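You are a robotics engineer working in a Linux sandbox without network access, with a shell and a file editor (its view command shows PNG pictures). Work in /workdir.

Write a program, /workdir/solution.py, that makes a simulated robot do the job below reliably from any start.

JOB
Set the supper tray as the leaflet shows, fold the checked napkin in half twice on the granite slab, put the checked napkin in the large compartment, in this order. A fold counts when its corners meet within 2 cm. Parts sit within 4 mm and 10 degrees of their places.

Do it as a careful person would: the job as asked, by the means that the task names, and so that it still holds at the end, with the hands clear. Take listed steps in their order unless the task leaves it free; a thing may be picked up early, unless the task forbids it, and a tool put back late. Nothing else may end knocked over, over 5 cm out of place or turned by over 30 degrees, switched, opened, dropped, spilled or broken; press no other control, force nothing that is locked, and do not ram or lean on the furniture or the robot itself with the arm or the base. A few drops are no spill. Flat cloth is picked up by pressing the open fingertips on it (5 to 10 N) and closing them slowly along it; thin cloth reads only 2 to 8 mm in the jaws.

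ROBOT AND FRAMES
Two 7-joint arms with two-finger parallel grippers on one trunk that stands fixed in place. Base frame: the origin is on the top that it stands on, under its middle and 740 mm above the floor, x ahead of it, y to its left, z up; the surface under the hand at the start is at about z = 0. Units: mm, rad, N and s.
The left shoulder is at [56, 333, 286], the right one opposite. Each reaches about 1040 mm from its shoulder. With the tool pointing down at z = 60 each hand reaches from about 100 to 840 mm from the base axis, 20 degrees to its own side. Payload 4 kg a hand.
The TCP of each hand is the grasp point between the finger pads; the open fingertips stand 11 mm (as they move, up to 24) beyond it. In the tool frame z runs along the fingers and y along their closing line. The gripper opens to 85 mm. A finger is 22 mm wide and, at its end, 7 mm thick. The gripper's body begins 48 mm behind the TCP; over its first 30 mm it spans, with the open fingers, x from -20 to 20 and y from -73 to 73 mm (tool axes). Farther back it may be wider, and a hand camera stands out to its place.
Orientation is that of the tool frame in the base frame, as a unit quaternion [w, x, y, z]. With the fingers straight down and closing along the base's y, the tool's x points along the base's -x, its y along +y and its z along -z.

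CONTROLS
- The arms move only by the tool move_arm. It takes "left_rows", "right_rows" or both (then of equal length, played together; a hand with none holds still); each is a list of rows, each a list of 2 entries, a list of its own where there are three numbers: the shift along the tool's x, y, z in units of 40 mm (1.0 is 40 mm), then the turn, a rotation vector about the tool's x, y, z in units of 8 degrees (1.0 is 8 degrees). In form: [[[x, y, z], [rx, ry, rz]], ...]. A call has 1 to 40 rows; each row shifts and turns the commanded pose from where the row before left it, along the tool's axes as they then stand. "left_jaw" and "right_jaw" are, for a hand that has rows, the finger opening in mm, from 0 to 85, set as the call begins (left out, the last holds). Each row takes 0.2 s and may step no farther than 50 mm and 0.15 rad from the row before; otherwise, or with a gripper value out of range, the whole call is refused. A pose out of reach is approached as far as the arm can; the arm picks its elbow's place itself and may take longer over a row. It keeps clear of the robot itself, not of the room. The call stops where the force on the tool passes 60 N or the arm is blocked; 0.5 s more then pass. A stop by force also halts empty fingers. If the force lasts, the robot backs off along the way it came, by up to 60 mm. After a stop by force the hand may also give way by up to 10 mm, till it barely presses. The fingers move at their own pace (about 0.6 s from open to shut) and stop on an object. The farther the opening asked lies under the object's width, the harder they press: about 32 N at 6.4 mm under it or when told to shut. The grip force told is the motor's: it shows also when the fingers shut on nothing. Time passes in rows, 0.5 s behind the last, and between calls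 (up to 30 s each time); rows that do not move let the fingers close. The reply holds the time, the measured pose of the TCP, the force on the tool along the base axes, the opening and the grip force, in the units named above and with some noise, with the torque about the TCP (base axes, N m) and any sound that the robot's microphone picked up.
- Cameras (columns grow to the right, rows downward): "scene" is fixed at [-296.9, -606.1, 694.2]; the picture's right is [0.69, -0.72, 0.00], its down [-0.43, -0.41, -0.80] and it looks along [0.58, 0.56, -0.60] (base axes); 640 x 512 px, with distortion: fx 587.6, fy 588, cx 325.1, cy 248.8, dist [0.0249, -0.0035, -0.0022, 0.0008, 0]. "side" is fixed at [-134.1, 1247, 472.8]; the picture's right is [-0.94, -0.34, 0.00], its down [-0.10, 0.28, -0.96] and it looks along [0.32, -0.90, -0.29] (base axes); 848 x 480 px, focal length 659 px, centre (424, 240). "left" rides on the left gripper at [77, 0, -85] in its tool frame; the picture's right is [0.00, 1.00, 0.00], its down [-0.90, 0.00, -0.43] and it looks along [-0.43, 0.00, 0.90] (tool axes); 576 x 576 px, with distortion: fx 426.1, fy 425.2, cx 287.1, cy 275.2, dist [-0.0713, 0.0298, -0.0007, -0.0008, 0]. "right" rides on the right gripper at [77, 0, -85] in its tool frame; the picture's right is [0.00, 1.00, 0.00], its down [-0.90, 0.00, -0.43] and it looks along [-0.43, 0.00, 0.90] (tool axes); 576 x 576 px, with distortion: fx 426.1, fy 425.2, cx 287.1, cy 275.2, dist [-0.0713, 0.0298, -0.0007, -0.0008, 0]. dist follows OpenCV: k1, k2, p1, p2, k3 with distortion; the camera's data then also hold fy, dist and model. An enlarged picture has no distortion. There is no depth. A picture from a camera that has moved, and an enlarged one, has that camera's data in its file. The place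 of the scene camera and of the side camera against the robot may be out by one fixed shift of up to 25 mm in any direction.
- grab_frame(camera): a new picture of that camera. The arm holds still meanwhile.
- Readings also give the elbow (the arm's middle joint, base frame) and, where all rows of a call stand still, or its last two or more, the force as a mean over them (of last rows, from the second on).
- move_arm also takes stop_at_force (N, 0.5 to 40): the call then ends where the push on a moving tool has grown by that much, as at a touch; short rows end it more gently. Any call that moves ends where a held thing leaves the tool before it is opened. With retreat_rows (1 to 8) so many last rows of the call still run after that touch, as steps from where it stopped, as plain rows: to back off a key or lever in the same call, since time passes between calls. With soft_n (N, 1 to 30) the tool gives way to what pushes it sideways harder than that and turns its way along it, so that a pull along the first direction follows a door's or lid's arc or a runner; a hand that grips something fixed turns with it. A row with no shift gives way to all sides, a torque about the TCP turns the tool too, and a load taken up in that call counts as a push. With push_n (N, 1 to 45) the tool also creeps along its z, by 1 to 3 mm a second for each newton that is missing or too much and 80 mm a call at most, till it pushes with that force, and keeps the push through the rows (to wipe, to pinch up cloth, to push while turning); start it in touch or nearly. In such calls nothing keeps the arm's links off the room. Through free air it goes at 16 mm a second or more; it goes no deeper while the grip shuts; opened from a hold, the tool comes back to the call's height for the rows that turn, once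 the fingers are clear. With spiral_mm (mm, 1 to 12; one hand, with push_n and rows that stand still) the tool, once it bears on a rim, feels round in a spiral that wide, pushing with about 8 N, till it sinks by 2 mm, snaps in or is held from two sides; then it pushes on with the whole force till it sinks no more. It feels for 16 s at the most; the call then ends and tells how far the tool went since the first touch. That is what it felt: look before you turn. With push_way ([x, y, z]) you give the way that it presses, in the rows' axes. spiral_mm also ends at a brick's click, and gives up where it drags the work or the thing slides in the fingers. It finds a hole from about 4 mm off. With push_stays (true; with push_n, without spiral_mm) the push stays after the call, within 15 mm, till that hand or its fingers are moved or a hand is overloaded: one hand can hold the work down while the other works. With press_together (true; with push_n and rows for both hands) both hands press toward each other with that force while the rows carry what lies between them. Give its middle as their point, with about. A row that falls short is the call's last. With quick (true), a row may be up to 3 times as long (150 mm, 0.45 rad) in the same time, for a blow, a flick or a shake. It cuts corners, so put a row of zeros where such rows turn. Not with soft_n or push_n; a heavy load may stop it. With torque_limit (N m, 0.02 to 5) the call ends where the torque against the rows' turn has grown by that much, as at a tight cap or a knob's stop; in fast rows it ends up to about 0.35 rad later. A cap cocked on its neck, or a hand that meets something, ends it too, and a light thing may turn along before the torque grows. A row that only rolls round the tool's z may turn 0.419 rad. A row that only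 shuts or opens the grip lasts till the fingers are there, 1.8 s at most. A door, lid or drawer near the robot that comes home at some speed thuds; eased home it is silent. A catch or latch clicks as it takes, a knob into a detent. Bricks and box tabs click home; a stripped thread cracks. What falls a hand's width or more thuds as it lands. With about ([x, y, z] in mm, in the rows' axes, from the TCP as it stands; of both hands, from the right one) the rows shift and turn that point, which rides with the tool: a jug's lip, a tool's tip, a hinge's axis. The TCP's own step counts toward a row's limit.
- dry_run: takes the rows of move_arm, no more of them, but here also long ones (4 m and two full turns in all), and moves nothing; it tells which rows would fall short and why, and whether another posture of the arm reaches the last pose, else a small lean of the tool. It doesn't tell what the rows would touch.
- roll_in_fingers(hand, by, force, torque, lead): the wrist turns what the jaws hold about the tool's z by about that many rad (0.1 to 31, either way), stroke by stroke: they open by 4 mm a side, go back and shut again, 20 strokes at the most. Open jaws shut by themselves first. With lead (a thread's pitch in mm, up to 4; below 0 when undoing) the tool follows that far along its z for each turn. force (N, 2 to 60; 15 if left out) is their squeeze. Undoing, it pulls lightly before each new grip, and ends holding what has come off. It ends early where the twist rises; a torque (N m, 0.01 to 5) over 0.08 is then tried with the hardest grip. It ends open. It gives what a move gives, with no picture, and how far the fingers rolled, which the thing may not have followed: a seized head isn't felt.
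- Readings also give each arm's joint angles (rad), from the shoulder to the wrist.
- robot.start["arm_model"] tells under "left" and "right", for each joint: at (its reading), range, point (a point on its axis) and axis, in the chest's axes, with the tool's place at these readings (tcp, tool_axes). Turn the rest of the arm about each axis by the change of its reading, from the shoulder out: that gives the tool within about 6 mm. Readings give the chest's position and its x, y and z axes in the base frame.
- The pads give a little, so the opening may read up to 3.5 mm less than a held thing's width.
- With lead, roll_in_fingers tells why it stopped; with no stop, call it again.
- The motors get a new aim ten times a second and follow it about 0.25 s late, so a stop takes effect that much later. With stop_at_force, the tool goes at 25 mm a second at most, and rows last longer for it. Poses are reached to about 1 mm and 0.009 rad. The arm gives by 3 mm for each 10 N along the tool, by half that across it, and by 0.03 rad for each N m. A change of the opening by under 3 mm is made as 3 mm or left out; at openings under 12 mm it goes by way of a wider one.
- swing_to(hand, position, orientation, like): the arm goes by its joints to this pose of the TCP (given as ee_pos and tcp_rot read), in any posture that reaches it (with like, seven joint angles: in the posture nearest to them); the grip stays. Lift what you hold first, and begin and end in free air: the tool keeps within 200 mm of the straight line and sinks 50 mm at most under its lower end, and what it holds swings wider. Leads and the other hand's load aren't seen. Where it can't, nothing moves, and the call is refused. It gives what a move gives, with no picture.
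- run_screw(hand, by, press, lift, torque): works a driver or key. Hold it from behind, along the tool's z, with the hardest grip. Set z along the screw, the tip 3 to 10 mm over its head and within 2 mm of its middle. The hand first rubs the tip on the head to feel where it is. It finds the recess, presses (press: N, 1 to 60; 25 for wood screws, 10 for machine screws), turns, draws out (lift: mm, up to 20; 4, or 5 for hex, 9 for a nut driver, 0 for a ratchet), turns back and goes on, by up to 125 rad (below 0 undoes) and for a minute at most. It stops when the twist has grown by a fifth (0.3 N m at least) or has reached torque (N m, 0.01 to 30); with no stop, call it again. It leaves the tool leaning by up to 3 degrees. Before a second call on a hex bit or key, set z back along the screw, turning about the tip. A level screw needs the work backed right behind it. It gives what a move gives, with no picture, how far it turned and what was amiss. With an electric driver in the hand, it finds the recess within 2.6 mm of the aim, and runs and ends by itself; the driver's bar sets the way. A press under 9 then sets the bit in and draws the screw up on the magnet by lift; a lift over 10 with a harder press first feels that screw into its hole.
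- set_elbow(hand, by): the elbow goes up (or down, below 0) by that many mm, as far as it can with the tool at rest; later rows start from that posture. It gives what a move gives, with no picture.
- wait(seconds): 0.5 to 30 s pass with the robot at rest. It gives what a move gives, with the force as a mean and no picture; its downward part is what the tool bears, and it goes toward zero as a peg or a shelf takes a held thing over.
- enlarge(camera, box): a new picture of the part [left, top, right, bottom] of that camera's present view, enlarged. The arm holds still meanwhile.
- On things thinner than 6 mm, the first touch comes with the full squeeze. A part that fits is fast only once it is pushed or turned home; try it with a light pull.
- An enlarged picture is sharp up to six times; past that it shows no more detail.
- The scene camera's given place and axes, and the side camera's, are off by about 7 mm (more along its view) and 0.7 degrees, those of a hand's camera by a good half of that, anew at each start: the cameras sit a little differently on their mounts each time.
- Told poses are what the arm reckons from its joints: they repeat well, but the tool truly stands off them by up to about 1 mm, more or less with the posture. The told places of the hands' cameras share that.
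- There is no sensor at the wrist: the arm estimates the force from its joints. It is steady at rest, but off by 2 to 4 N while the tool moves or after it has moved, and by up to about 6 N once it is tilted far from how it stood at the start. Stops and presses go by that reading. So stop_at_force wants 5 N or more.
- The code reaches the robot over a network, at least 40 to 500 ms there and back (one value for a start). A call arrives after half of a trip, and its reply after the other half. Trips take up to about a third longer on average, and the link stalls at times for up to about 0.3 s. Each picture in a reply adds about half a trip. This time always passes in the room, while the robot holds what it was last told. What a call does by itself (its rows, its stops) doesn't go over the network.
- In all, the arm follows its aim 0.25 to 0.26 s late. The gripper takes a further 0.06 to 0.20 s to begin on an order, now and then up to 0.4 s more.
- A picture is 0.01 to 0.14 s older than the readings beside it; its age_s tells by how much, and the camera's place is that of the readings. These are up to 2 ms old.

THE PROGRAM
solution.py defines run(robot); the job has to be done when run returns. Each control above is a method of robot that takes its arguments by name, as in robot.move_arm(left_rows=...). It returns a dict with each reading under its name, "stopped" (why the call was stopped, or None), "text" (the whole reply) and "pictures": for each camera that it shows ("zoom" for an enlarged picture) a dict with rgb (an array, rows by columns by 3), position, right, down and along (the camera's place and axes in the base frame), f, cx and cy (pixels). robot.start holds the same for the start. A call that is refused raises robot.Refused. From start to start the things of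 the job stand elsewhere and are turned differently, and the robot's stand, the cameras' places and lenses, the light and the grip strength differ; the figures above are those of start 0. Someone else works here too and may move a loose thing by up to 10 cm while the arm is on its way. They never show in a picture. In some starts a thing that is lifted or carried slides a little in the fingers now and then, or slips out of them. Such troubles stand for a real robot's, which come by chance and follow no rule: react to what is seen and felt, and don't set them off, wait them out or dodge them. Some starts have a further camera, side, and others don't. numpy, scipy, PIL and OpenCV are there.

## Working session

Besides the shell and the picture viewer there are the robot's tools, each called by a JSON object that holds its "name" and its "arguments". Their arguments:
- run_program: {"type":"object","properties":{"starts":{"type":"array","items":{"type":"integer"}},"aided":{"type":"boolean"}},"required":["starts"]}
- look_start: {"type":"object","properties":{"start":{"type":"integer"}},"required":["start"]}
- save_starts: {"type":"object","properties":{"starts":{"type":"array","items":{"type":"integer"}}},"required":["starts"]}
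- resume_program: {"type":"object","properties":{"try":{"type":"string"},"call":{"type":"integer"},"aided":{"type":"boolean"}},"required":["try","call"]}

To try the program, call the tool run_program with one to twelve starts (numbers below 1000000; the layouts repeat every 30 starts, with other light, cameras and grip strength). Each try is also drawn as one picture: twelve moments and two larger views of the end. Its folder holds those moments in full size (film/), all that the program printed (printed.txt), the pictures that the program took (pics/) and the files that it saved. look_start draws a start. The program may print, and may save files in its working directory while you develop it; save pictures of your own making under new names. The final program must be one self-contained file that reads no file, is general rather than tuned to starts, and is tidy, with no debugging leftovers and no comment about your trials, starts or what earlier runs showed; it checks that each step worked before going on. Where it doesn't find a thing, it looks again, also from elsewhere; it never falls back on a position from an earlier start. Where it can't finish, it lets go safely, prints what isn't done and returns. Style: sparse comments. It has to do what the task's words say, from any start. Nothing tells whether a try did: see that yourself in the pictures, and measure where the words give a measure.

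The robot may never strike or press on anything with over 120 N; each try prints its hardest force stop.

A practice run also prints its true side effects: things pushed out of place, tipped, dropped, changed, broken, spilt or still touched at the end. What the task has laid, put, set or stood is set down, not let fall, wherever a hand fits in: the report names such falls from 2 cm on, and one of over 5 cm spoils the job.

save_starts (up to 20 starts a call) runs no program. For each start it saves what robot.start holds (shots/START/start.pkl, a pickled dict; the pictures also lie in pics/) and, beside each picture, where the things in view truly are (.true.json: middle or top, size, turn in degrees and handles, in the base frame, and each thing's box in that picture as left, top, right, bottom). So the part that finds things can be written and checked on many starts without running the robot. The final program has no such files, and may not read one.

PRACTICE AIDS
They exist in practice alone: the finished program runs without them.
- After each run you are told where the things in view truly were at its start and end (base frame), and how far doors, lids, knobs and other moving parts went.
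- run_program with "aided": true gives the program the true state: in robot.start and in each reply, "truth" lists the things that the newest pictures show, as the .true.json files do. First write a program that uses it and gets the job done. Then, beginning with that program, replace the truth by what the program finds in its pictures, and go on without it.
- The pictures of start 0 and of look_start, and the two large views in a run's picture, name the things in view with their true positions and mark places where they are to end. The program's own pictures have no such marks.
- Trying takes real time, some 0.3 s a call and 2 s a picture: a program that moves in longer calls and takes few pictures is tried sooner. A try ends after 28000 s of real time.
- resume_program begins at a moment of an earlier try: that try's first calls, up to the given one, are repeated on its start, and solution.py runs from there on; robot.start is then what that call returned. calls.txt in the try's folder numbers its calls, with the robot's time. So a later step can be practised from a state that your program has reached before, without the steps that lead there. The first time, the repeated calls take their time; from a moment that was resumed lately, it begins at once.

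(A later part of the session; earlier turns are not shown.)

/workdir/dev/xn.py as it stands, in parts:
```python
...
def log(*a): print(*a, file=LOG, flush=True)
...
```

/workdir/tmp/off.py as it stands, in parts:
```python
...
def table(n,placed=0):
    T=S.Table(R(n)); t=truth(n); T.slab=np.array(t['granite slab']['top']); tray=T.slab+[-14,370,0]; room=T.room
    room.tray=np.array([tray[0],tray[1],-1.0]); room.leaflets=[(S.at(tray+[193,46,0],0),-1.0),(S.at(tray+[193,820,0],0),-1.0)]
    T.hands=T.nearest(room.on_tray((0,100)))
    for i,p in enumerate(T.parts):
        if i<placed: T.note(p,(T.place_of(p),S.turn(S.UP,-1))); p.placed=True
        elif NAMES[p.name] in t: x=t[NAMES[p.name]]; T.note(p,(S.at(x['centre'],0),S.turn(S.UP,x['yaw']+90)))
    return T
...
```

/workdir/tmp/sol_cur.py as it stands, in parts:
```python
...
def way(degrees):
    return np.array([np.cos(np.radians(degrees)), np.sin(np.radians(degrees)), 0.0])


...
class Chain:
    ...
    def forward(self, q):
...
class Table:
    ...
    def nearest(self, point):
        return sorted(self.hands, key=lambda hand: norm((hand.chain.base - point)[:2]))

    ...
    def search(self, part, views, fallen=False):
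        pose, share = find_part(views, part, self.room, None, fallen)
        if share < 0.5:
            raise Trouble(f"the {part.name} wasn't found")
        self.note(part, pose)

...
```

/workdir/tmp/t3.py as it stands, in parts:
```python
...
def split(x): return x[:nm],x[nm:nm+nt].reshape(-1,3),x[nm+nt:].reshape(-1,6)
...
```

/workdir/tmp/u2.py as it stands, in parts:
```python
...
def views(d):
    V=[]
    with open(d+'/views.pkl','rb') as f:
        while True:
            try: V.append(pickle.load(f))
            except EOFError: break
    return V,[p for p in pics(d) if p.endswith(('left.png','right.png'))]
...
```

View /workdir/tmp/m1.png

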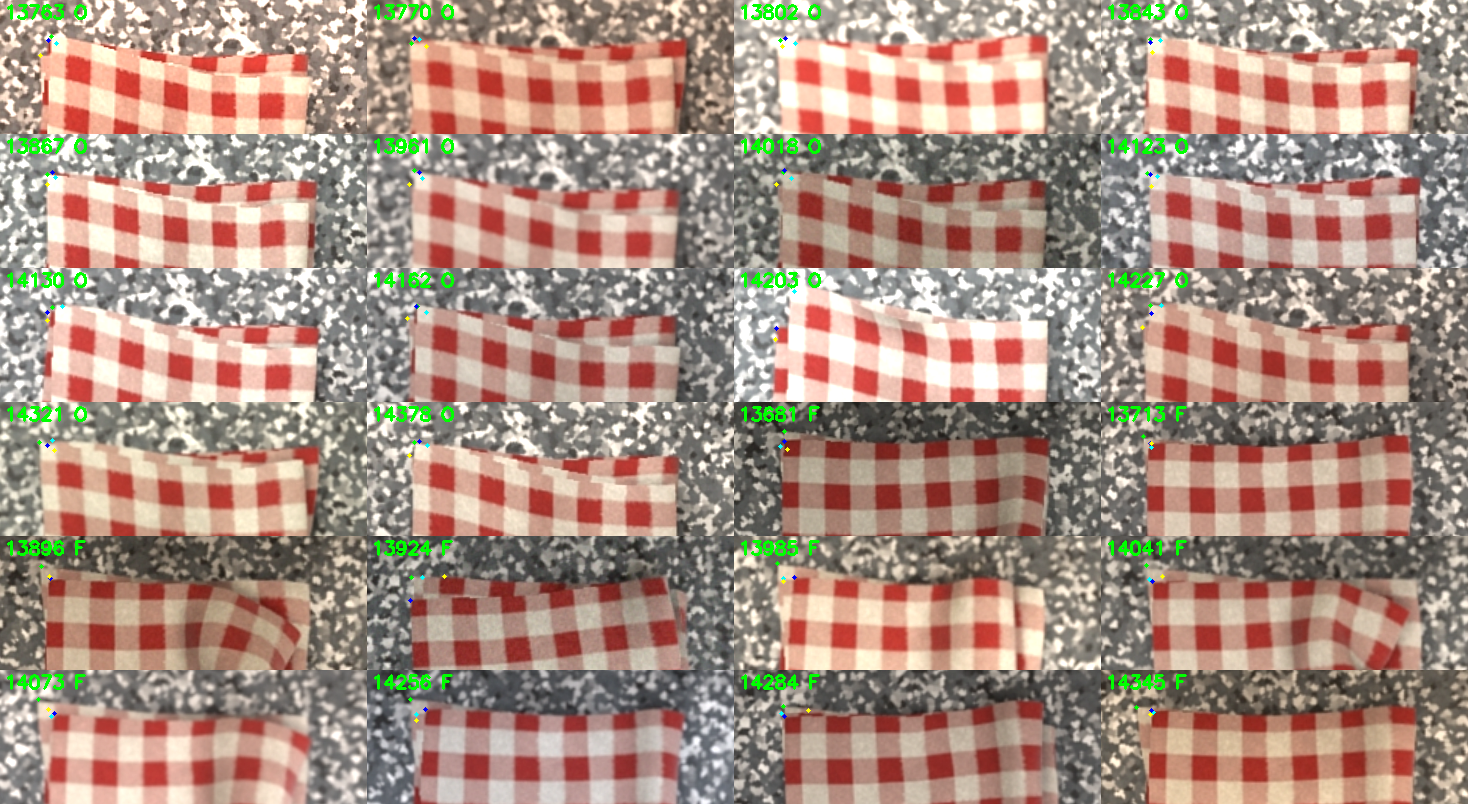

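```bash
cd /workdir/tmp; cat > u4.py <<'E'
from u2 import *
import re,ast
for d in sorted(glob.glob('/workdir/runs/%s_*'%sys.argv[1]),key=lambda d:(table(int(d.split('start')[1])).slab[1]<-550,d)):
    n=int(d.split('start')[1]); T=table(n); H=T.nearest(T.slab)[0]; out=[]; front=T.slab[1]<-550; inw=S.way(-1 if front else 89); asd=S.way(89 if front else -1)
    V,P=views(d); on=False
    for l in open(d+'/log.txt'):
        if l.startswith('LOC one'): on=True
        if l.startswith('LOC two'): break
        if on and ("jaw': 0.0" in l or "jaw': 22.0" in l):
            q=np.array([ast.literal_eval(re.search(r' q (\[.*?\])',l).group(1))]); _,r,_,_=H.chain.forward(q); r=r[0]; p=np.array(ast.literal_eval(re.search(r'-> (\[.*?\])',l).group(1)))+24*r[:,2]
            x=r[:,0]*np.sign(r[:,0]@asd); out.append((p,'x(%.1f° roll %.1f°) tilt %.0f cam %+d'%(np.degrees(np.arctan2(x@inw,x@asd)),np.degrees(np.arcsin(x[2])),np.degrees(np.arctan2(-r[:,2]@inw,-r[2,2])),np.sign(r[:,0]@asd))))
    i=[i for i,v in enumerate(V) if v['tag']=='two'][0]; C0,C1=(np.array(V[k]['truth']['checked napkin']['own_corners']) for k in (i-1,i)); o=np.argsort(C0@inw); f=lambda v:np.round([v@inw,v@asd]).astype(int).tolist()
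    near,far=o[:2],o[2:]; near=near[np.argsort(C0[near]@inw)]; far=far[np.argsort(C0[far]@inw)]
    print(n,'F' if front else 'O',out[-2][1],'|',out[-1][1],'move',f(out[-1][0]-out[-2][0]),'K3 from grip',f(C0[near[0]]-out[-2][0]),'->',f(C1[near[0]]-out[-1][0]),'len',f(C0[far[0]]-C0[near[0]]),'far moved',f(C1[far[0]]-C0[far[0]]))
E
python u4.py 058; python u4.py 059
```

```text
13763 O x(0.3° roll -0.4°) tilt -42 cam +1 | x(-3.8° roll -0.1°) tilt 30 cam +1 move [272, 25] K3 from grip [-30, -68] -> [31, -64] len [321, 22] far moved [1, 0]
13770 O x(0.4° roll 0.1°) tilt -41 cam +1 | x(3.0° roll -0.0°) tilt 30 cam +1 move [272, 9] K3 from grip [-29, -71] -> [25, -69] len [321, 17] far moved [3, 2]
13802 O x(0.5° roll -0.2°) tilt -42 cam +1 | x(2.4° roll 0.0°) tilt 30 cam +1 move [274, 8] K3 from grip [-29, -69] -> [24, -69] len [323, 9] far moved [0, 0]
13843 O x(-0.6° roll 0.3°) tilt -41 cam +1 | x(-1.2° roll -0.5°) tilt 30 cam +1 move [272, 14] K3 from grip [-31, -70] -> [27, -67] len [321, 18] far moved [1, 0]
13867 O x(-0.0° roll -0.2°) tilt -42 cam +1 | x(-2.1° roll -0.3°) tilt 30 cam +1 move [270, 17] K3 from grip [-30, -72] -> [27, -69] len [321, 20] far moved [0, 0]
13961 O x(-0.4° roll 0.1°) tilt -42 cam +1 | x(-3.1° roll -0.3°) tilt 30 cam +1 move [272, 24] K3 from grip [-28, -71] -> [30, -66] len [321, 25] far moved [1, 0]
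14018 O x(0.4° roll 0.1°) tilt -42 cam +1 | x(-0.5° roll -0.1°) tilt 30 cam +1 move [273, 18] K3 from grip [-29, -70] -> [28, -67] len [322, 17] far moved [0, 0]
13681 F x(-0.8° roll 0.2°) tilt -42 cam -1 | x(-2.8° roll -2.8°) tilt 26 cam -1 move [289, -2] K3 from grip [-24, -67] -> [15, -65] len [323, 3] far moved [0, 0]
13713 F x(0.3° roll -0.0°) tilt -42 cam -1 | x(-1.4° roll -0.4°) tilt 28 cam -1 move [285, 0] K3 from grip [-26, -66] -> [13, -63] len [324, 5] far moved [0, 0]
13896 F x(-0.8° roll -0.3°) tilt -42 cam -1 | x(-1.7° roll -2.3°) tilt 27 cam -1 move [284, 0] K3 from grip [-25, -65] -> [14, -62] len [323, 2] far moved [1, 0]
13924 F x(-0.5° roll -0.3°) tilt -42 cam -1 | x(0.1° roll -0.1°) tilt 30 cam -1 move [275, -6] K3 from grip [-29, -58] -> [24, -60] len [323, -14] far moved [5, 0]
13985 F x(-0.1° roll 0.4°) tilt -42 cam -1 | x(-3.0° roll 0.3°) tilt 28 cam -1 move [287, 7] K3 from grip [-23, -62] -> [15, -58] len [323, 5] far moved [0, 0]
14123 O x(-0.2° roll -0.2°) tilt -42 cam +1 | x(2.8° roll 0.4°) tilt 30 cam +1 move [270, 8] K3 from grip [-31, -72] -> [30, -71] len [322, 10] far moved [1, 1]
14130 O x(0.4° roll 0.0°) tilt -42 cam +1 | x(-2.8° roll -0.2°) tilt 29 cam +1 move [268, 24] K3 from grip [-28, -71] -> [34, -65] len [322, 27] far moved [1, 0]
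14162 O x(0.3° roll 0.8°) tilt -41 cam +1 | x(-1.6° roll 0.5°) tilt 30 cam +1 move [272, 21] K3 from grip [-29, -69] -> [28, -65] len [321, 19] far moved [1, 0]
14203 O x(-0.2° roll 0.6°) tilt -42 cam +1 | x(-2.7° roll 0.1°) tilt 30 cam +1 move [268, 18] K3 from grip [-32, -71] -> [47, -59] len [321, 22] far moved [-7, -2]
14227 O x(-0.1° roll 0.3°) tilt -42 cam +1 | x(-2.2° roll -0.2°) tilt 29 cam +1 move [269, 19] K3 from grip [-30, -70] -> [36, -65] len [320, 19] far moved [1, 0]
14321 O x(1.0° roll -0.3°) tilt -42 cam +1 | x(1.2° roll 0.7°) tilt 30 cam +1 move [272, 11] K3 from grip [-28, -73] -> [29, -70] len [322, 15] far moved [4, 3]
14378 O x(0.1° roll 0.3°) tilt -42 cam +1 | x(-2.8° roll 0.6°) tilt 30 cam +1 move [267, 21] K3 from grip [-29, -72] -> [36, -67] len [321, 23] far moved [2, -1]
14041 F x(0.0° roll -0.1°) tilt -42 cam -1 | x(-2.2° roll -3.4°) tilt 26 cam -1 move [287, -8] K3 from grip [-23, -68] -> [11, -66] len [323, 1] far moved [0, 0]
14073 F x(0.4° roll -0.1°) tilt -42 cam -1 | x(-2.1° roll 0.2°) tilt 28 cam -1 move [284, 2] K3 from grip [-24, -65] -> [14, -61] len [324, 2] far moved [0, 0]
14256 F x(-0.5° roll -0.4°) tilt -42 cam -1 | x(-2.8° roll -3.5°) tilt 26 cam -1 move [289, 1] K3 from grip [-24, -64] -> [17, -60] len [324, 0] far moved [0, 0]
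14284 F x(-0.1° roll -0.4°) tilt -42 cam -1 | x(-6.4° roll 0.2°) tilt 28 cam -1 move [287, 2] K3 from grip [-20, -68] -> [13, -66] len [323, 20] far moved [1, -1]
14345 F x(-0.8° roll -0.3°) tilt -42 cam -1 | x(-0.5° roll -0.1°) tilt 28 cam -1 move [283, -1] K3 from grip [-27, -65] -> [16, -63] len [324, 1] far moved [0, 0]
```

```bash
cd /workdir; wc -l dev/[a-h]_*.py; cat dev/g_napkin.py
```

```text
  450 dev/a_motion.py
  233 dev/b_view.py
   85 dev/c_cloth.py
  235 dev/d_parts.py
  108 dev/e_setting.py
  253 dev/f_table.py
  230 dev/g_napkin.py
   21 dev/h_run.py
 1615 total


def tips_at(point, facing, flip, tilt=0.0):
    """Shut fingertips at a point, closing along `facing`; with a tilt the wrist goes ahead that way."""
    r = turn(way(facing + 90), tilt) @ tool(facing + flip)
    return point - TIP * r[:, 2], r


def scoop(foot, inward, jut=10, flip=90, jaw=24, deep=4):
    """The way of a finger that slips under the jutting cloth and lifts it off the slab."""
    r = tips_at(foot, heading(inward), flip, -42)[1]
    cos, sin, _ = way(42)
    low, to_tcp = 7 * sin + 0.5, jaw / 2 * (cos * inward + sin * UP) - reach_of_tips(jaw) * r[:, 2]
    marks = (-jut - 9, 60), (-jut - 9, low), (-1, low), (0, low + 9.5), (deep, low + 9.5)
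    return [(at(foot + far * inward, z) + to_tcp, r) for far, z in marks]


class Napkin:
    """Folds the napkin and lays it in the tray. Each time an edge is drawn over the same rim of the slab,
    so that a finger gets under all of its layers."""

    def __init__(self, table):
        self.table, self.room = table, table.room
        self.hand = self.view = self.outline = None
        self.rim = self.inward = self.aside = self.in_front = None
        self.level = CLOTH

    @property
    def centre(self):
        return at(self.outline.centre, 0)

    def look(self, near, distance=470):
        self.table.use(self.hand)
        for turned, farther in ((0, 0), (45, 70), (0, 140)):
            with suppress(Trouble):
                yaws = self.room.tray[2] + turned + np.arange(0, 360, 90)
                self.view = self.hand.look_at(at(near, self.level), distance + farther, yaws)
                self.outline = see_napkin(self.view, at(near, self.level))
                if self.outline and self.outline.whole:
                    return
                near = self.outline.centre if self.outline else near
        raise Trouble("the napkin wasn't seen whole")

    def expect(self, *sides):
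        """Checks the outline's size against these shares of the napkin's side."""
        size = np.sort(self.outline.size)
        if np.abs(size - NAPKIN * np.array(sides)).max() > 18:
            raise Trouble(f"the napkin doesn't lie as it should, it measures {size[0]:.0f} by {size[1]:.0f} mm")

    def corner(self, *ways):
        return at(max(self.outline.corners, key=lambda corner: corner @ sum(ways)), 0)

    def edge(self, near):
        return at(self.outline.edge(near, self.inward), 0)

    def squared(self, direction):
        """The direction of the outline's sides that is nearest to this one."""
        return way(self.outline.yaw + 90 * np.round(wrap(heading(direction) - self.outline.yaw) / 90))

    def see_rim(self, reach):
        view = copy(self.view)
        view.free = view.free.copy()
        view.hide(self.outline.points)
        self.rim, self.inward = see_rim(view, self.rim, self.inward, reach) or (self.rim, self.inward)

    def survey(self):
        """Looks at the flat napkin and picks the rim: the outer one if the arm reaches it, else the front one."""
        self.hand = self.table.nearest(self.table.slab)[0]
        self.look(self.table.slab, 520)
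        self.expect(1, 1)
        far, middle = (way(self.room.tray[2] + a) for a in (0, -90 if self.hand.side == "left" else 90))
        self.in_front = self.hand.chain.stretch(scoop(self.centre - SLAB * middle - 100 * far, middle)[1]) >= 0.6
        self.inward, self.aside = (far, middle) if self.in_front else (middle, far)
        self.rim = self.centre - SLAB * self.inward
        self.see_rim(32)

    def drag(self, point, shift, alongs, spins=(0,)):
        """Draws and turns the cloth with two fingertips that stand in line with one of `alongs`."""
        hand, tip, options = self.hand, CLOTH + reach_of_tips(80), []
        for along, flip, spin in product(alongs, (90, -90), spins):
            path = [(at(point + share * shift, tip + z), tool(heading(along) + flip + share * spin))
                    for share, z in ((0, 45), (0, 3), (0.33, 0), (0.67, 0), (1, 0), (1, 45))]
            options.append((abs(hand.polar(path[0])[3] - hand.polar(hand.pose)[3]) / 900, path))
        path = self.reach(options, 80)
        hand.move(path[1:2], step=20)
        force = float(np.clip(4 + hand.read("ft_force")[2], 3, 14))
        hand.stay(3, push_n=force)
        for _ in range(3):
            rest = [(at(p, hand.pose[0][2]), r) for p, r in path[2:5]]
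            stop = hand.move(rest, step=8, settle=1, push_n=force)
            if not stop or norm(hand.pose[0] - rest[0][0]) > norm(hand.pose[0] - point):
                break
        hand.move([raised(hand.pose, 45)], step=25)

    def reach(self, options, jaw, spare=()):
        """Goes to the beginning of the easiest path, and gives that path."""
        best = self.hand.easiest(options, jaw, ("table", "clutter", *spare))
        if best is None:
            raise Trouble("the napkin is out of reach")
        self.hand.travel(best[1], jaw=jaw)
        return best[1]

    def swivel(self, side, leeway):
        """Turns the cloth till that side of it faces the rim, and takes it to where the rim is reached best."""
        inward, yaw, length = self.inward, self.outline.yaw, self.outline.size.max()

        def strain(spot):
            poses = (scoop(spot, inward)[1], tips_at(spot + 30 * inward, 0, 0),
                     tips_at(spot + 300 * inward, heading(inward), 0, 20))
            return max(map(self.hand.chain.stretch, poses)) + norm(spot - self.rim) / 1000

        goal = min((self.rim + by * self.aside for by in np.linspace(-leeway, leeway, 9)), key=strain)
        goal, spin = goal + (length / 2 + 15) * inward, wrap(heading(-inward) - heading(self.squared(side)))
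        spins = [spin, spin - 360 * np.sign(spin)] if abs(spin) > 135 else [spin]
        self.drag(self.centre, goal - self.centre, [way(yaw), way(yaw + 90)], spins)
        self.look(goal, 330 + length / 2.3)

    def draw_over(self, side, inset, want, press):
        """Draws the cloth till it juts over the rim `inset` from a corner; gives that spot of the rim and the jut."""
        for left in range(4, -1, -1):
            self.see_rim(6)
            inward = self.inward
            corner, other = self.corner(-inward, side), self.corner(-inward, -side)
            grip = self.edge(corner + inset * unit(other - corner))
            jut, spin = (self.rim - grip) @ inward, wrap(heading(inward) - heading(self.squared(inward)))
            if abs(jut - want) < 2.2 and abs(spin) < 3.2 or not left:
                return grip + jut * inward, jut
            point = self.edge((corner + other) / 2) + press * inward
            shift = (self.rim - point - turn(UP, spin) @ (grip - point)) @ inward - want
            shift = (shift + np.sign(shift)) * inward
            self.drag(point, shift, [np.cross(UP, inward)], [spin])
            self.look(self.centre + shift - 30 * inward, 520 if self.outline.size.min() > 0.7 * NAPKIN else 470)

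    def carry(self, paths, side, inset, jut, press, jaw, gaps, spare=()):
        """Scoops up the edge and takes it along one of `paths`; the fingers' gap tells if all layers are in them."""
        hand = self.hand
        for tries, more in enumerate((0, 2, -2, 5, 0)):
            path = self.reach(paths(*self.draw_over(side, inset, jut + more, press)), jaw, spare)
            hand.move(path[1:2], step=15, settle=1)
            hand.move(path[2:5], step=3)
            hand.stay(jaw=0)
            if gaps[0] < hand.gap < gaps[1] + (tries > 1):
                break
            hand.stay(jaw=jaw)
            hand.move(path[3::-1], step=6)
            self.drag(self.centre, 25 * self.inward, [np.cross(UP, self.inward)])
            self.look(self.centre, 520)
        else:
            raise Trouble("the napkin's edge couldn't be taken")
        stop = hand.move(path[5:], step=25)
        if stop and norm(hand.pose[0] - path[-1][0]) > 20:
            raise Trouble(f"the arm was stopped with the napkin: {stop}")
        hand.stay(jaw=22)
        p, r = hand.pose
        hand.move([(p + 8 * UP - 12 * r[:, 2], r), (p + 70 * UP - 25 * r[:, 2], r)], step=25)

    def fold_paths(self, side, foot, jut, slant, pivot, rise, short, drift):
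        """Ways to turn the edge over. With a slant it is peeled off slantwise, so that its other corner comes along,
        and then swung square about a pivot on the crease. short and drift allow for the bend and for creep."""
        inward = self.inward
        start, target = self.corner(side, -inward), self.corner(side, inward)
        aside = unit(self.corner(-side, -inward) - start + self.corner(-side, inward) - target)
        sign = np.sign(np.cross(inward, aside)[2])
        ahead, slant = sign * np.cross(aside, UP), sign * slant
        pivot = ((target + start - 2 * foot) @ ahead - short) / 2 * ahead + pivot * aside
        drift = ((target - start) @ aside + drift) * aside
        facing, skew = heading(ahead), wrap(heading(ahead) - heading(inward))
        normal = way(facing + slant)
        marks = [(28 * ahead, 0.6 * rise, 0.4 * slant, -22), (60 * way(facing + slant / 2), rise, 1.1 * slant, 5),
                 (pivot @ normal * normal, rise, 1.8 * slant, 30)]
        for done in np.linspace(0, 1, 7):
            normal = way(facing + slant * (1 - done))
            marks.append(((1.92 + 0.08 * done) * (pivot @ normal) * normal + done * drift, 15 if done else 25,
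                          2 * (slant * (1 - done) + skew), min(38, 75 - 45 * done)))
        options = []
        for flip, lean in product((90, -90), (40, 34, 28, 22)):
            path, wanted = scoop(foot, inward, jut, flip), []
            for shift, height, yaw, tilt in marks:
                yaw += heading(inward)
                toward_leaflet = max(way(yaw - self.room.tray[2])[0], 0.1)
                wanted.append(tips_at(at(foot + shift, self.level + height), yaw, flip, min(tilt, lean / toward_leaflet)))
            wanted = subdivide(path[-1], wanted, 50, 0.25)
            eased = [self.hand.chain.eased(pose) for pose in wanted]
            cost = (40 - lean) / 30 + max(norm((a[1] - b[1])[:, 2]) for a, b in zip(wanted, eased))
            options.append((cost, path + eased))
        return options

    def lay_paths(self, foot, jut):
        """Ways to let the folded napkin hang from its loose edges and trail it into the compartment."""
        chain, inward, box, options = self.hand.chain, self.inward, self.room.on_tray(COMPARTMENT), []
        offset = (foot - self.centre) @ np.cross(UP, -inward)
        for facing, flip in product(self.room.tray[2] + np.array([90, 0, -90]), (90, -90)):
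            end = box + 54 * way(facing) + offset * way(facing + 90)
            lift = [chain.eased(tips_at(at(foot + far * inward, z), heading(-inward), flip, tilt))
                    for far, z, tilt in ((15, 60, 35), (45, 120, 20), (90, 195, 0), (110, 255, 0))]
            land = [chain.eased(tips_at(at(end - far * way(facing), z), facing, flip, tilt))
                    for far, z, tilt in ((190, 255, 0), (190, 190, 0), (150, 148, 0), (80, 72, 5), (40, 40, 12),
                                         (12, 22, 22), (0, 14, 28))]
            if min(norm((p - chain.base)[:2]) for p, _ in subdivide(lift[-1], land, 40)) > 190:
                path = scoop(foot, inward, jut, -flip, 40, 12) + lift + land
                options.append((abs(wrap(facing - heading(-inward))) / 400, path))
        return options

    def first_fold(self):
        self.survey()
        side, (short, drift) = -self.aside, (8, 1) if self.in_front else (3, -5)
        paths = partial(self.fold_paths, side, slant=32, pivot=77, rise=48, short=short, drift=drift)
        self.carry(paths, side, inset=45, jut=10.5, press=35, jaw=24, gaps=(1.1, 1.95))
        self.level = CLOTH + 2
        self.look(self.centre + 80 * self.inward)
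        self.expect(0.5, 1)

    def second_fold(self):
        side, (short, drift) = self.aside, (8, 0) if self.in_front else (18, 0)
        self.swivel(side, 60)
        paths = partial(self.fold_paths, side, slant=0, pivot=0, rise=52, short=short, drift=drift)
        self.carry(paths, side, inset=68, jut=13.5, press=48, jaw=24, gaps=(1.75, 2.38))
        self.look(self.centre + 80 * self.inward, 380)
        self.expect(0.5, 0.5)

    def put_away(self):
        self.table.find_tray(self.hand)
        self.swivel(self.inward, 80)
        self.carry(self.lay_paths, self.aside, inset=58 if self.in_front else 68, jut=17, press=48, jaw=40,
                   gaps=(2.45, 4.2), spare=("tray",))
        box = self.room.on_tray(COMPARTMENT)
        self.look(box, 330)
        self.expect(0.5, 0.5)
        if np.abs((self.outline.corners - box) @ turn(UP, self.room.tray[2]))[:, :2].max() > 108:
            raise Trouble("the napkin doesn't lie wholly in the compartment")
```

```bash
cd /workdir; cat dev/w5.py; cat dev/w1.py; cat tmp/build6.sh; cat dev/w0.py; cat dev/c_cloth.py
```

```text
TUNE = dict(jut=14, deep=12, jaw=40, press=48, high=255, zoom=0, land=54, inset=50, edge=3)
_drag = Napkin.drag
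def _drag2(N, *a, **k):
    log('LOC drag'); return _drag(N, *a, **k)
Napkin.drag = _drag2
def lay3(self, box, facings, foot, jut):
    chain, inward, options = self.hand.chain, self.inward, []
    offset = (foot - self.centre) @ np.cross(UP, -inward); high = TUNE['high']
    for facing, flip, lean in product(facings, (90, -90), (28, 18, 8)):
        end = box + (81 - jut - TUNE['deep'] + 2) * way(facing) + offset * way(facing + 90)
        lift = [chain.eased(tips_at(at(foot + far * inward, z), heading(-inward), flip, tilt)) for far, z, tilt in ((15, 60, 35), (45, 120, 20), (90, 195, 0), (110, high, 0))]
        down = [chain.eased(tips_at(at(end - far * way(facing), z + box[2]), facing, flip, min(tilt, lean))) for far, z, tilt in ((190, high, 0), (190, 190, 0), (150, 148, 0), (80, 72, 5), (40, 40, 12), (12, 22, 22), (0, 14, 28))]
        if min(norm((p - chain.base)[:2]) for p, _ in subdivide(lift[-1], down, 40)) > 190:
            options.append((abs(wrap(facing - heading(-inward))) / 400 + (28 - lean) / 60, scoop(foot, inward, jut, -flip, TUNE['jaw'], TUNE['deep']) + lift + down))
    C = own()[self.order][[3, 1, 0, 2]]
    _note(self, 'drawn', jut=round(float(jut), 1), true=[(int(round((self.rim - c) @ inward)), int(round(c[2]))) for c in C]); self.C0 = own()
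    return options
def transport(N, side, box, facings):
    hand, jaw = N.hand, TUNE['jaw']
    for more in (0, 2, -2):
        path = N.reach(lay3(N, box, facings, *N.draw_over(side, TUNE['inset'], TUNE['jut'] + more, TUNE['press'])), jaw, ('tray',))
        hand.move(path[1:2], step=15, settle=1); hand.move(path[2:5], step=3); hand.stay(jaw=0); log('LOC shut', hand.gap)
        if 2.45 < hand.gap < 3.55: break
        hand.stay(jaw=jaw); hand.move(path[3::-1], step=6); N.drag(N.centre, 25 * N.inward, [np.cross(UP, N.inward)]); N.look(N.centre, 420)
    else: raise Trouble('no grip')
    if TUNE['zoom']:
        for a, b in ((5, 9), (9, 11), (11, 13), (13, 14), (14, 17)):
            hand.move(path[a:b], step=25); TAG[0] = 'z'; zoom_at(hand, 'scene', at(hand.pose[0], max(hand.pose[0][2] - 80, 30)), 330)
    else: hand.move(path[5:], step=25)
    log('LOC shut', hand.gap)
    hand.stay(jaw=22); p, r = hand.pose
    hand.move([(p + 8 * UP - 12 * r[:, 2], r), (p + 70 * UP - 25 * r[:, 2], r)], step=25)
    N.look(box, 330); f = way(heading(path[-1][0] - path[-6][0])); off = at(TRUTH['checked napkin']['centre'], 0) - box
    _note(N, 'laid', off=ri([off @ f, off @ np.cross(UP, f)]), yaw=ri((N.outline.yaw - N.room.tray[2] + 45) % 90 - 45), size=ri(N.outline.size))
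def series(N, variants):
    base = dict(TUNE); TUNE.update(variants[0])
    if TUNE['edge'] == 3: N.swivel(N.inward, 80); side = -N.aside
    else: N.swivel(-N.aside, 80); side = -N.aside
    for i, v in enumerate(variants):
        TUNE.clear(); TUNE.update(base); TUNE.update(v); log('LOC variant', {k: x for k, x in v.items() if k != 'zoom'})
        box = at(N.centre, 2); box += (110 - (box - N.rim) @ N.inward) * N.inward
        if i < len(variants) - 1: transport(N, side, box, [heading(-N.inward)])
        else: transport(N, side, N.room.on_tray(COMPARTMENT), N.room.tray[2] + np.array([90, 0, -90]))
        if not os.environ.get('MOCK') and (spread() > 30 or N.outline.size.min() < 140): return
def run(robot):
    T = setup2(robot); N = Napkin(T); log('LOC variant', start_no() % 30); i = (start_no() - 13680) // 30 % 12
    j, s = (10, 13), (56, 66)
    try: N.first_fold(); N.second_fold(); series(N, [dict(jut=j[(i + k) % 2], inset=s[(i // 2 + k) % 2], deep=14) for k in range(2)])
    except Trouble as e: log('LOC trouble', e)

def run(robot):
    T = setup2(robot); N = Napkin(T); log('LOC variant', start_no() % 30)
    try: N.first_fold(); N.second_fold(); N.put_away()
    except Trouble as e: log('LOC trouble', e)
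#!/bin/bash
cd /workdir; cat dev/[a-h]_*.py dev/xn.py dev/xp.py dev/w0.py $(for f in "$@"; do echo dev/$f.py; done) > solution.py

def setup2(robot):
    for x in robot.start['truth']: TRUTH[x['name']] = x
    T = Table(robot); T.slab = np.array(TRUTH['granite slab']['top']); tray = T.slab + [-14, 370, 0]; room = T.room
    room.tray = np.array([tray[0], tray[1], -1.0]); room.leaflets = [(at(tray + [193, 46, 0], 0), -1.0), (at(tray + [193, 820, 0], 0), -1.0)]
    for p in T.parts:
        if NAMES[p.name] in TRUTH: T.note(p, tpose(p.name))
    return T
def spread(): return int(round(max(norm((a - b)[:2]) for a, b in combinations(own(), 2))))
ri = lambda x: np.round(x).astype(int).tolist()
def _note(N, tag, **k):
    if 'checked napkin' not in TRUTH: log('LOC', tag, k); return
    C = own(); v, w = N.inward, N.aside
    if not hasattr(N, 'order'):
        o = sorted(range(4), key=lambda i: C[i] @ v); N.order = sorted(o[:2], key=lambda i: C[i] @ w) + sorted(o[2:], key=lambda i: C[i] @ w)
    K1, K2, K3, K4 = C[N.order] @ np.array([v, w]).T
    if tag == 'end': k['off'] = ri((at(TRUTH['checked napkin']['centre'], 0) - N.room.on_tray(COMPARTMENT))[:2]); k['ext'] = ri(np.abs((N.outline.corners - N.room.on_tray(COMPARTMENT)) @ turn(UP, N.room.tray[2]))[:, :2].max())
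    if tag in ('one', 'two', 'end'): k['size'] = ri(N.outline.size)
    one = spread() > 150
    log('LOC', tag, *(() if tag == 'flat' else (ri(K1 - K3), ri(K2 - K4)) if one else (ri(K1 - K3), ri(K2 - K3), ri(K4 - K3), 'sp', spread())), 't%d' % TRUTH['checked napkin']['top_z'], k or '')
    rec(tag, K=C[N.order], **k)
_expect = Napkin.expect
def _expect2(N, *sides):
    N.count = getattr(N, 'count', 0) + 1
    if N.count > 1: _note(N, ('one', 'two', 'end')[min(N.count, 4) - 2])
    return _expect(N, *sides)
Napkin.expect = _expect2
_survey = Napkin.survey
def _survey2(N):
    _survey(N); _note(N, 'flat', hand=N.hand.side, front=bool(N.in_front))
Napkin.survey = _survey2
_look = Napkin.look
def _look2(N, near, dist=470):
    N.table.use(N.hand); TAG[0] = {380: 'two', 330: 'end'}.get(dist, 'flat' if N.level == CLOTH else 'one'); r = _look(N, near, dist); TAG[0] = ''; return r
Napkin.look = _look2
_carry = Napkin.carry
INCARRY = [False]
def _carry2(N, *a, **k):
    INCARRY[0] = True
    try: return _carry(N, *a, **k)
    finally: INCARRY[0] = False
Napkin.carry = _carry2
_stay = Hand.stay
def _stay2(H, count=1, **k):
    r = _stay(H, count, **k)
    if INCARRY[0] and k.get('jaw') == 0: log('LOC shut', H.gap)
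    return r
Hand.stay = _stay2
_easiest = Hand.easiest
def _e(H, options, gap, spare=(), margin=4.0):
    r = _easiest(H, options, gap, spare, margin)
    if r is None and len(options) < 9:
        for o in options[:1] + options[-1:]: log('LOC dbg', H.side, 'clear', [round(H.room.clearance([p], gap, spare)) for p in o[1]], 'strain', [round(H.chain.plan(o[1][:i + 1], H.joints)[1], 2) for i in range(len(o[1]))], o[1][0][0].round())
    if r and 'tray' in spare: log('LOC facing', round(heading(r[1][-1][0] - r[1][-6][0])))
    return r
Hand.easiest = _e
_use0 = Table.use
def _use1(T, hand):
    v = _use0(T, hand)
    if v and hand.wood is None: hand.wood = wood_colour(v)
    return v
Table.use = _use1


class Outline:
    """The napkin's outline: four sides, each a curve round a rectangle."""

    def __init__(self, centre, yaw, sides):
        slopes = [np.polyfit(s @ way(yaw + 90 * k + 90), s @ way(yaw + 90 * k), 1)[0] for k, s in enumerate(sides)]
        yaw -= np.degrees(np.average(slopes, weights=[len(s) ** 2 for s in sides]))
        self.sides, self.corners = sides, []
        for k in range(4):
            (a, b), (c, d) = sides[k][[-8, -1]], sides[(k + 1) % 4][[7, 0]]
            ahead, back = unit(unit(b - a) + way(yaw + 90 * k + 90)), unit(unit(d - c) + way(yaw + 90 * k))
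            self.corners.append(b + ahead * np.linalg.solve(np.array([ahead[:2], -back[:2]]).T, (d - b)[:2])[0])
        self.corners = np.array(self.corners)
        self.centre, self.yaw = centre, yaw
        self.points = np.concatenate([np.vstack([s, c]) for s, c in zip(sides, self.corners)])
        self.size = np.array([np.median(sides[k] @ way(yaw + 90 * k)) - np.median(sides[k + 2] @ way(yaw + 90 * k))
                              for k in (0, 1)])

    def edge(self, near, inward):
        """The point of the outline that lies in line with `near` along `inward`."""
        side = self.sides[int(np.round(wrap(heading(-inward) - self.yaw) / 90)) % 4]
        aside = np.abs((side - near) @ np.cross(UP, inward))
        return near + inward * np.mean((side[aside < aside.min() + 9] - near) @ inward)


def see_napkin(view, near, half=270):
    """The outline of the checked cloth near a point, or None."""
    points = grid(near, 0, half)
    rgb, free = view.sample(points, view.colours(0.9)), view.sample(points, view.free) > 0
    red, green, blue = np.moveaxis(rgb + 1, -1, 0)
    checks = ((red - 2 * green + blue) / (red + green + blue) > 0.22) & (red > 1.9 * green) & (red > 40) & free
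    checks = cv2.morphologyEx(checks.astype(np.uint8), cv2.MORPH_OPEN, disc(2))
    count, labels = cv2.connectedComponents(cv2.dilate(checks, disc(15)))
    if count < 2:
        return None
    cloth = checks * (labels == 1 + np.argmax(np.bincount(labels[checks > 0])[1:]))
    if cloth.sum() < 1500:
        return None
    middle, size, yaw = cv2.minAreaRect(points[cloth > 0][:, :2].astype(np.float32))
    centre, size = at(middle, near[2]), np.array(size) / 2

    # A colour table learnt inside and outside the red checks tells cloth from ground.
    hull = cv2.fillConvexPoly(np.zeros_like(checks), cv2.convexHull(cv2.findNonZero(cloth)), 1)
    away = cv2.distanceTransform(1 - hull, cv2.DIST_L2, 3)
    shade = np.log(rgb + 1)
    cells = np.stack([(shade[..., 0] - shade[..., 1]) * 30 + 8, (shade[..., 1] - shade[..., 2]) * 30 + 12,
                      shade[..., 1] * 9 - 15], axis=-1)
    cells = np.ravel_multi_index(tuple(np.moveaxis(cells.astype(int), -1, 0)), (64, 40, 40), mode="clip")
    inside, outside = (ndimage.gaussian_filter(np.bincount(cells[m], minlength=102400).reshape(64, 40, 40)
                                               / max(m.sum(), 1), 1.0).ravel()
                       for m in ((hull > 0) & free, (away > 14) & (away < 45) & free))
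    vote = ((inside - outside) / (inside + outside + 2e-6))[cells].astype(np.float32) * free

    sides, seen = [], []
    for k in range(4):
        out, depth, length = yaw + 90 * k, size[k % 2], size[1 - k % 2]
        band = grid(centre + (depth - 10) * way(out), out, (36, max(length - 12, 12)))
        cell = (band - points[0, 0]).astype(np.float32)
        votes = cv2.remap(vote, cell[..., 1], cell[..., 0], cv2.INTER_LINEAR)
        gain = ndimage.gaussian_filter1d(np.cumsum(votes, axis=0), 7, axis=1, mode="nearest")
        best = ndimage.gaussian_filter1d(np.argmax(gain, axis=0) + 0.5, 4, mode="nearest")
        sides.append((band[0] + best[:, None] * way(out))[::3])
        seen.append(view.sample((sides[-1] + 4 * way(out))[None], view.free).mean())
    outline = Outline(centre, yaw, sides)
    outline.whole = min(seen) > 0.9
    return outline


def see_rim(view, near, inward, reach):
    """The slab's edge within `reach` of a guess, as a point and the way in; None if it doesn't show."""
    band = grid(at(near, SLAB_TOP), heading(-inward), (reach, 180))
    free = view.sample(band, view.free) > 0
    red, yellow = hues(view.sample(band, view.balanced(0.8)) + 1e-3)
    vote = np.clip(np.hypot(red, yellow) / 0.26 - 1, -1, 1) * free
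    found = np.argmax(ndimage.uniform_filter1d(np.cumsum(vote, axis=0), 9, axis=1), axis=0) + 0.5
    along = np.arange(len(found)) - 180
    seen = (found > 2) & (found < 2 * reach - 2) & free[np.minimum(found.astype(int) + 4, 2 * reach), along + 180]
    lines = np.array(list(product(np.arange(-0.1, 0.1, 0.005), range(2 * reach))))
    close = (np.abs(lines[:, :1] * along + lines[:, 1:] - found) < 1.5) & seen
    close = close[np.argmax(close.sum(axis=1))]
    if close.sum() < 70:
        return None
    slope, middle = np.polyfit(along[close], found[close], 1)
    return at(near, 0) + (reach - middle) * inward, way(heading(inward) - np.degrees(slope))
```

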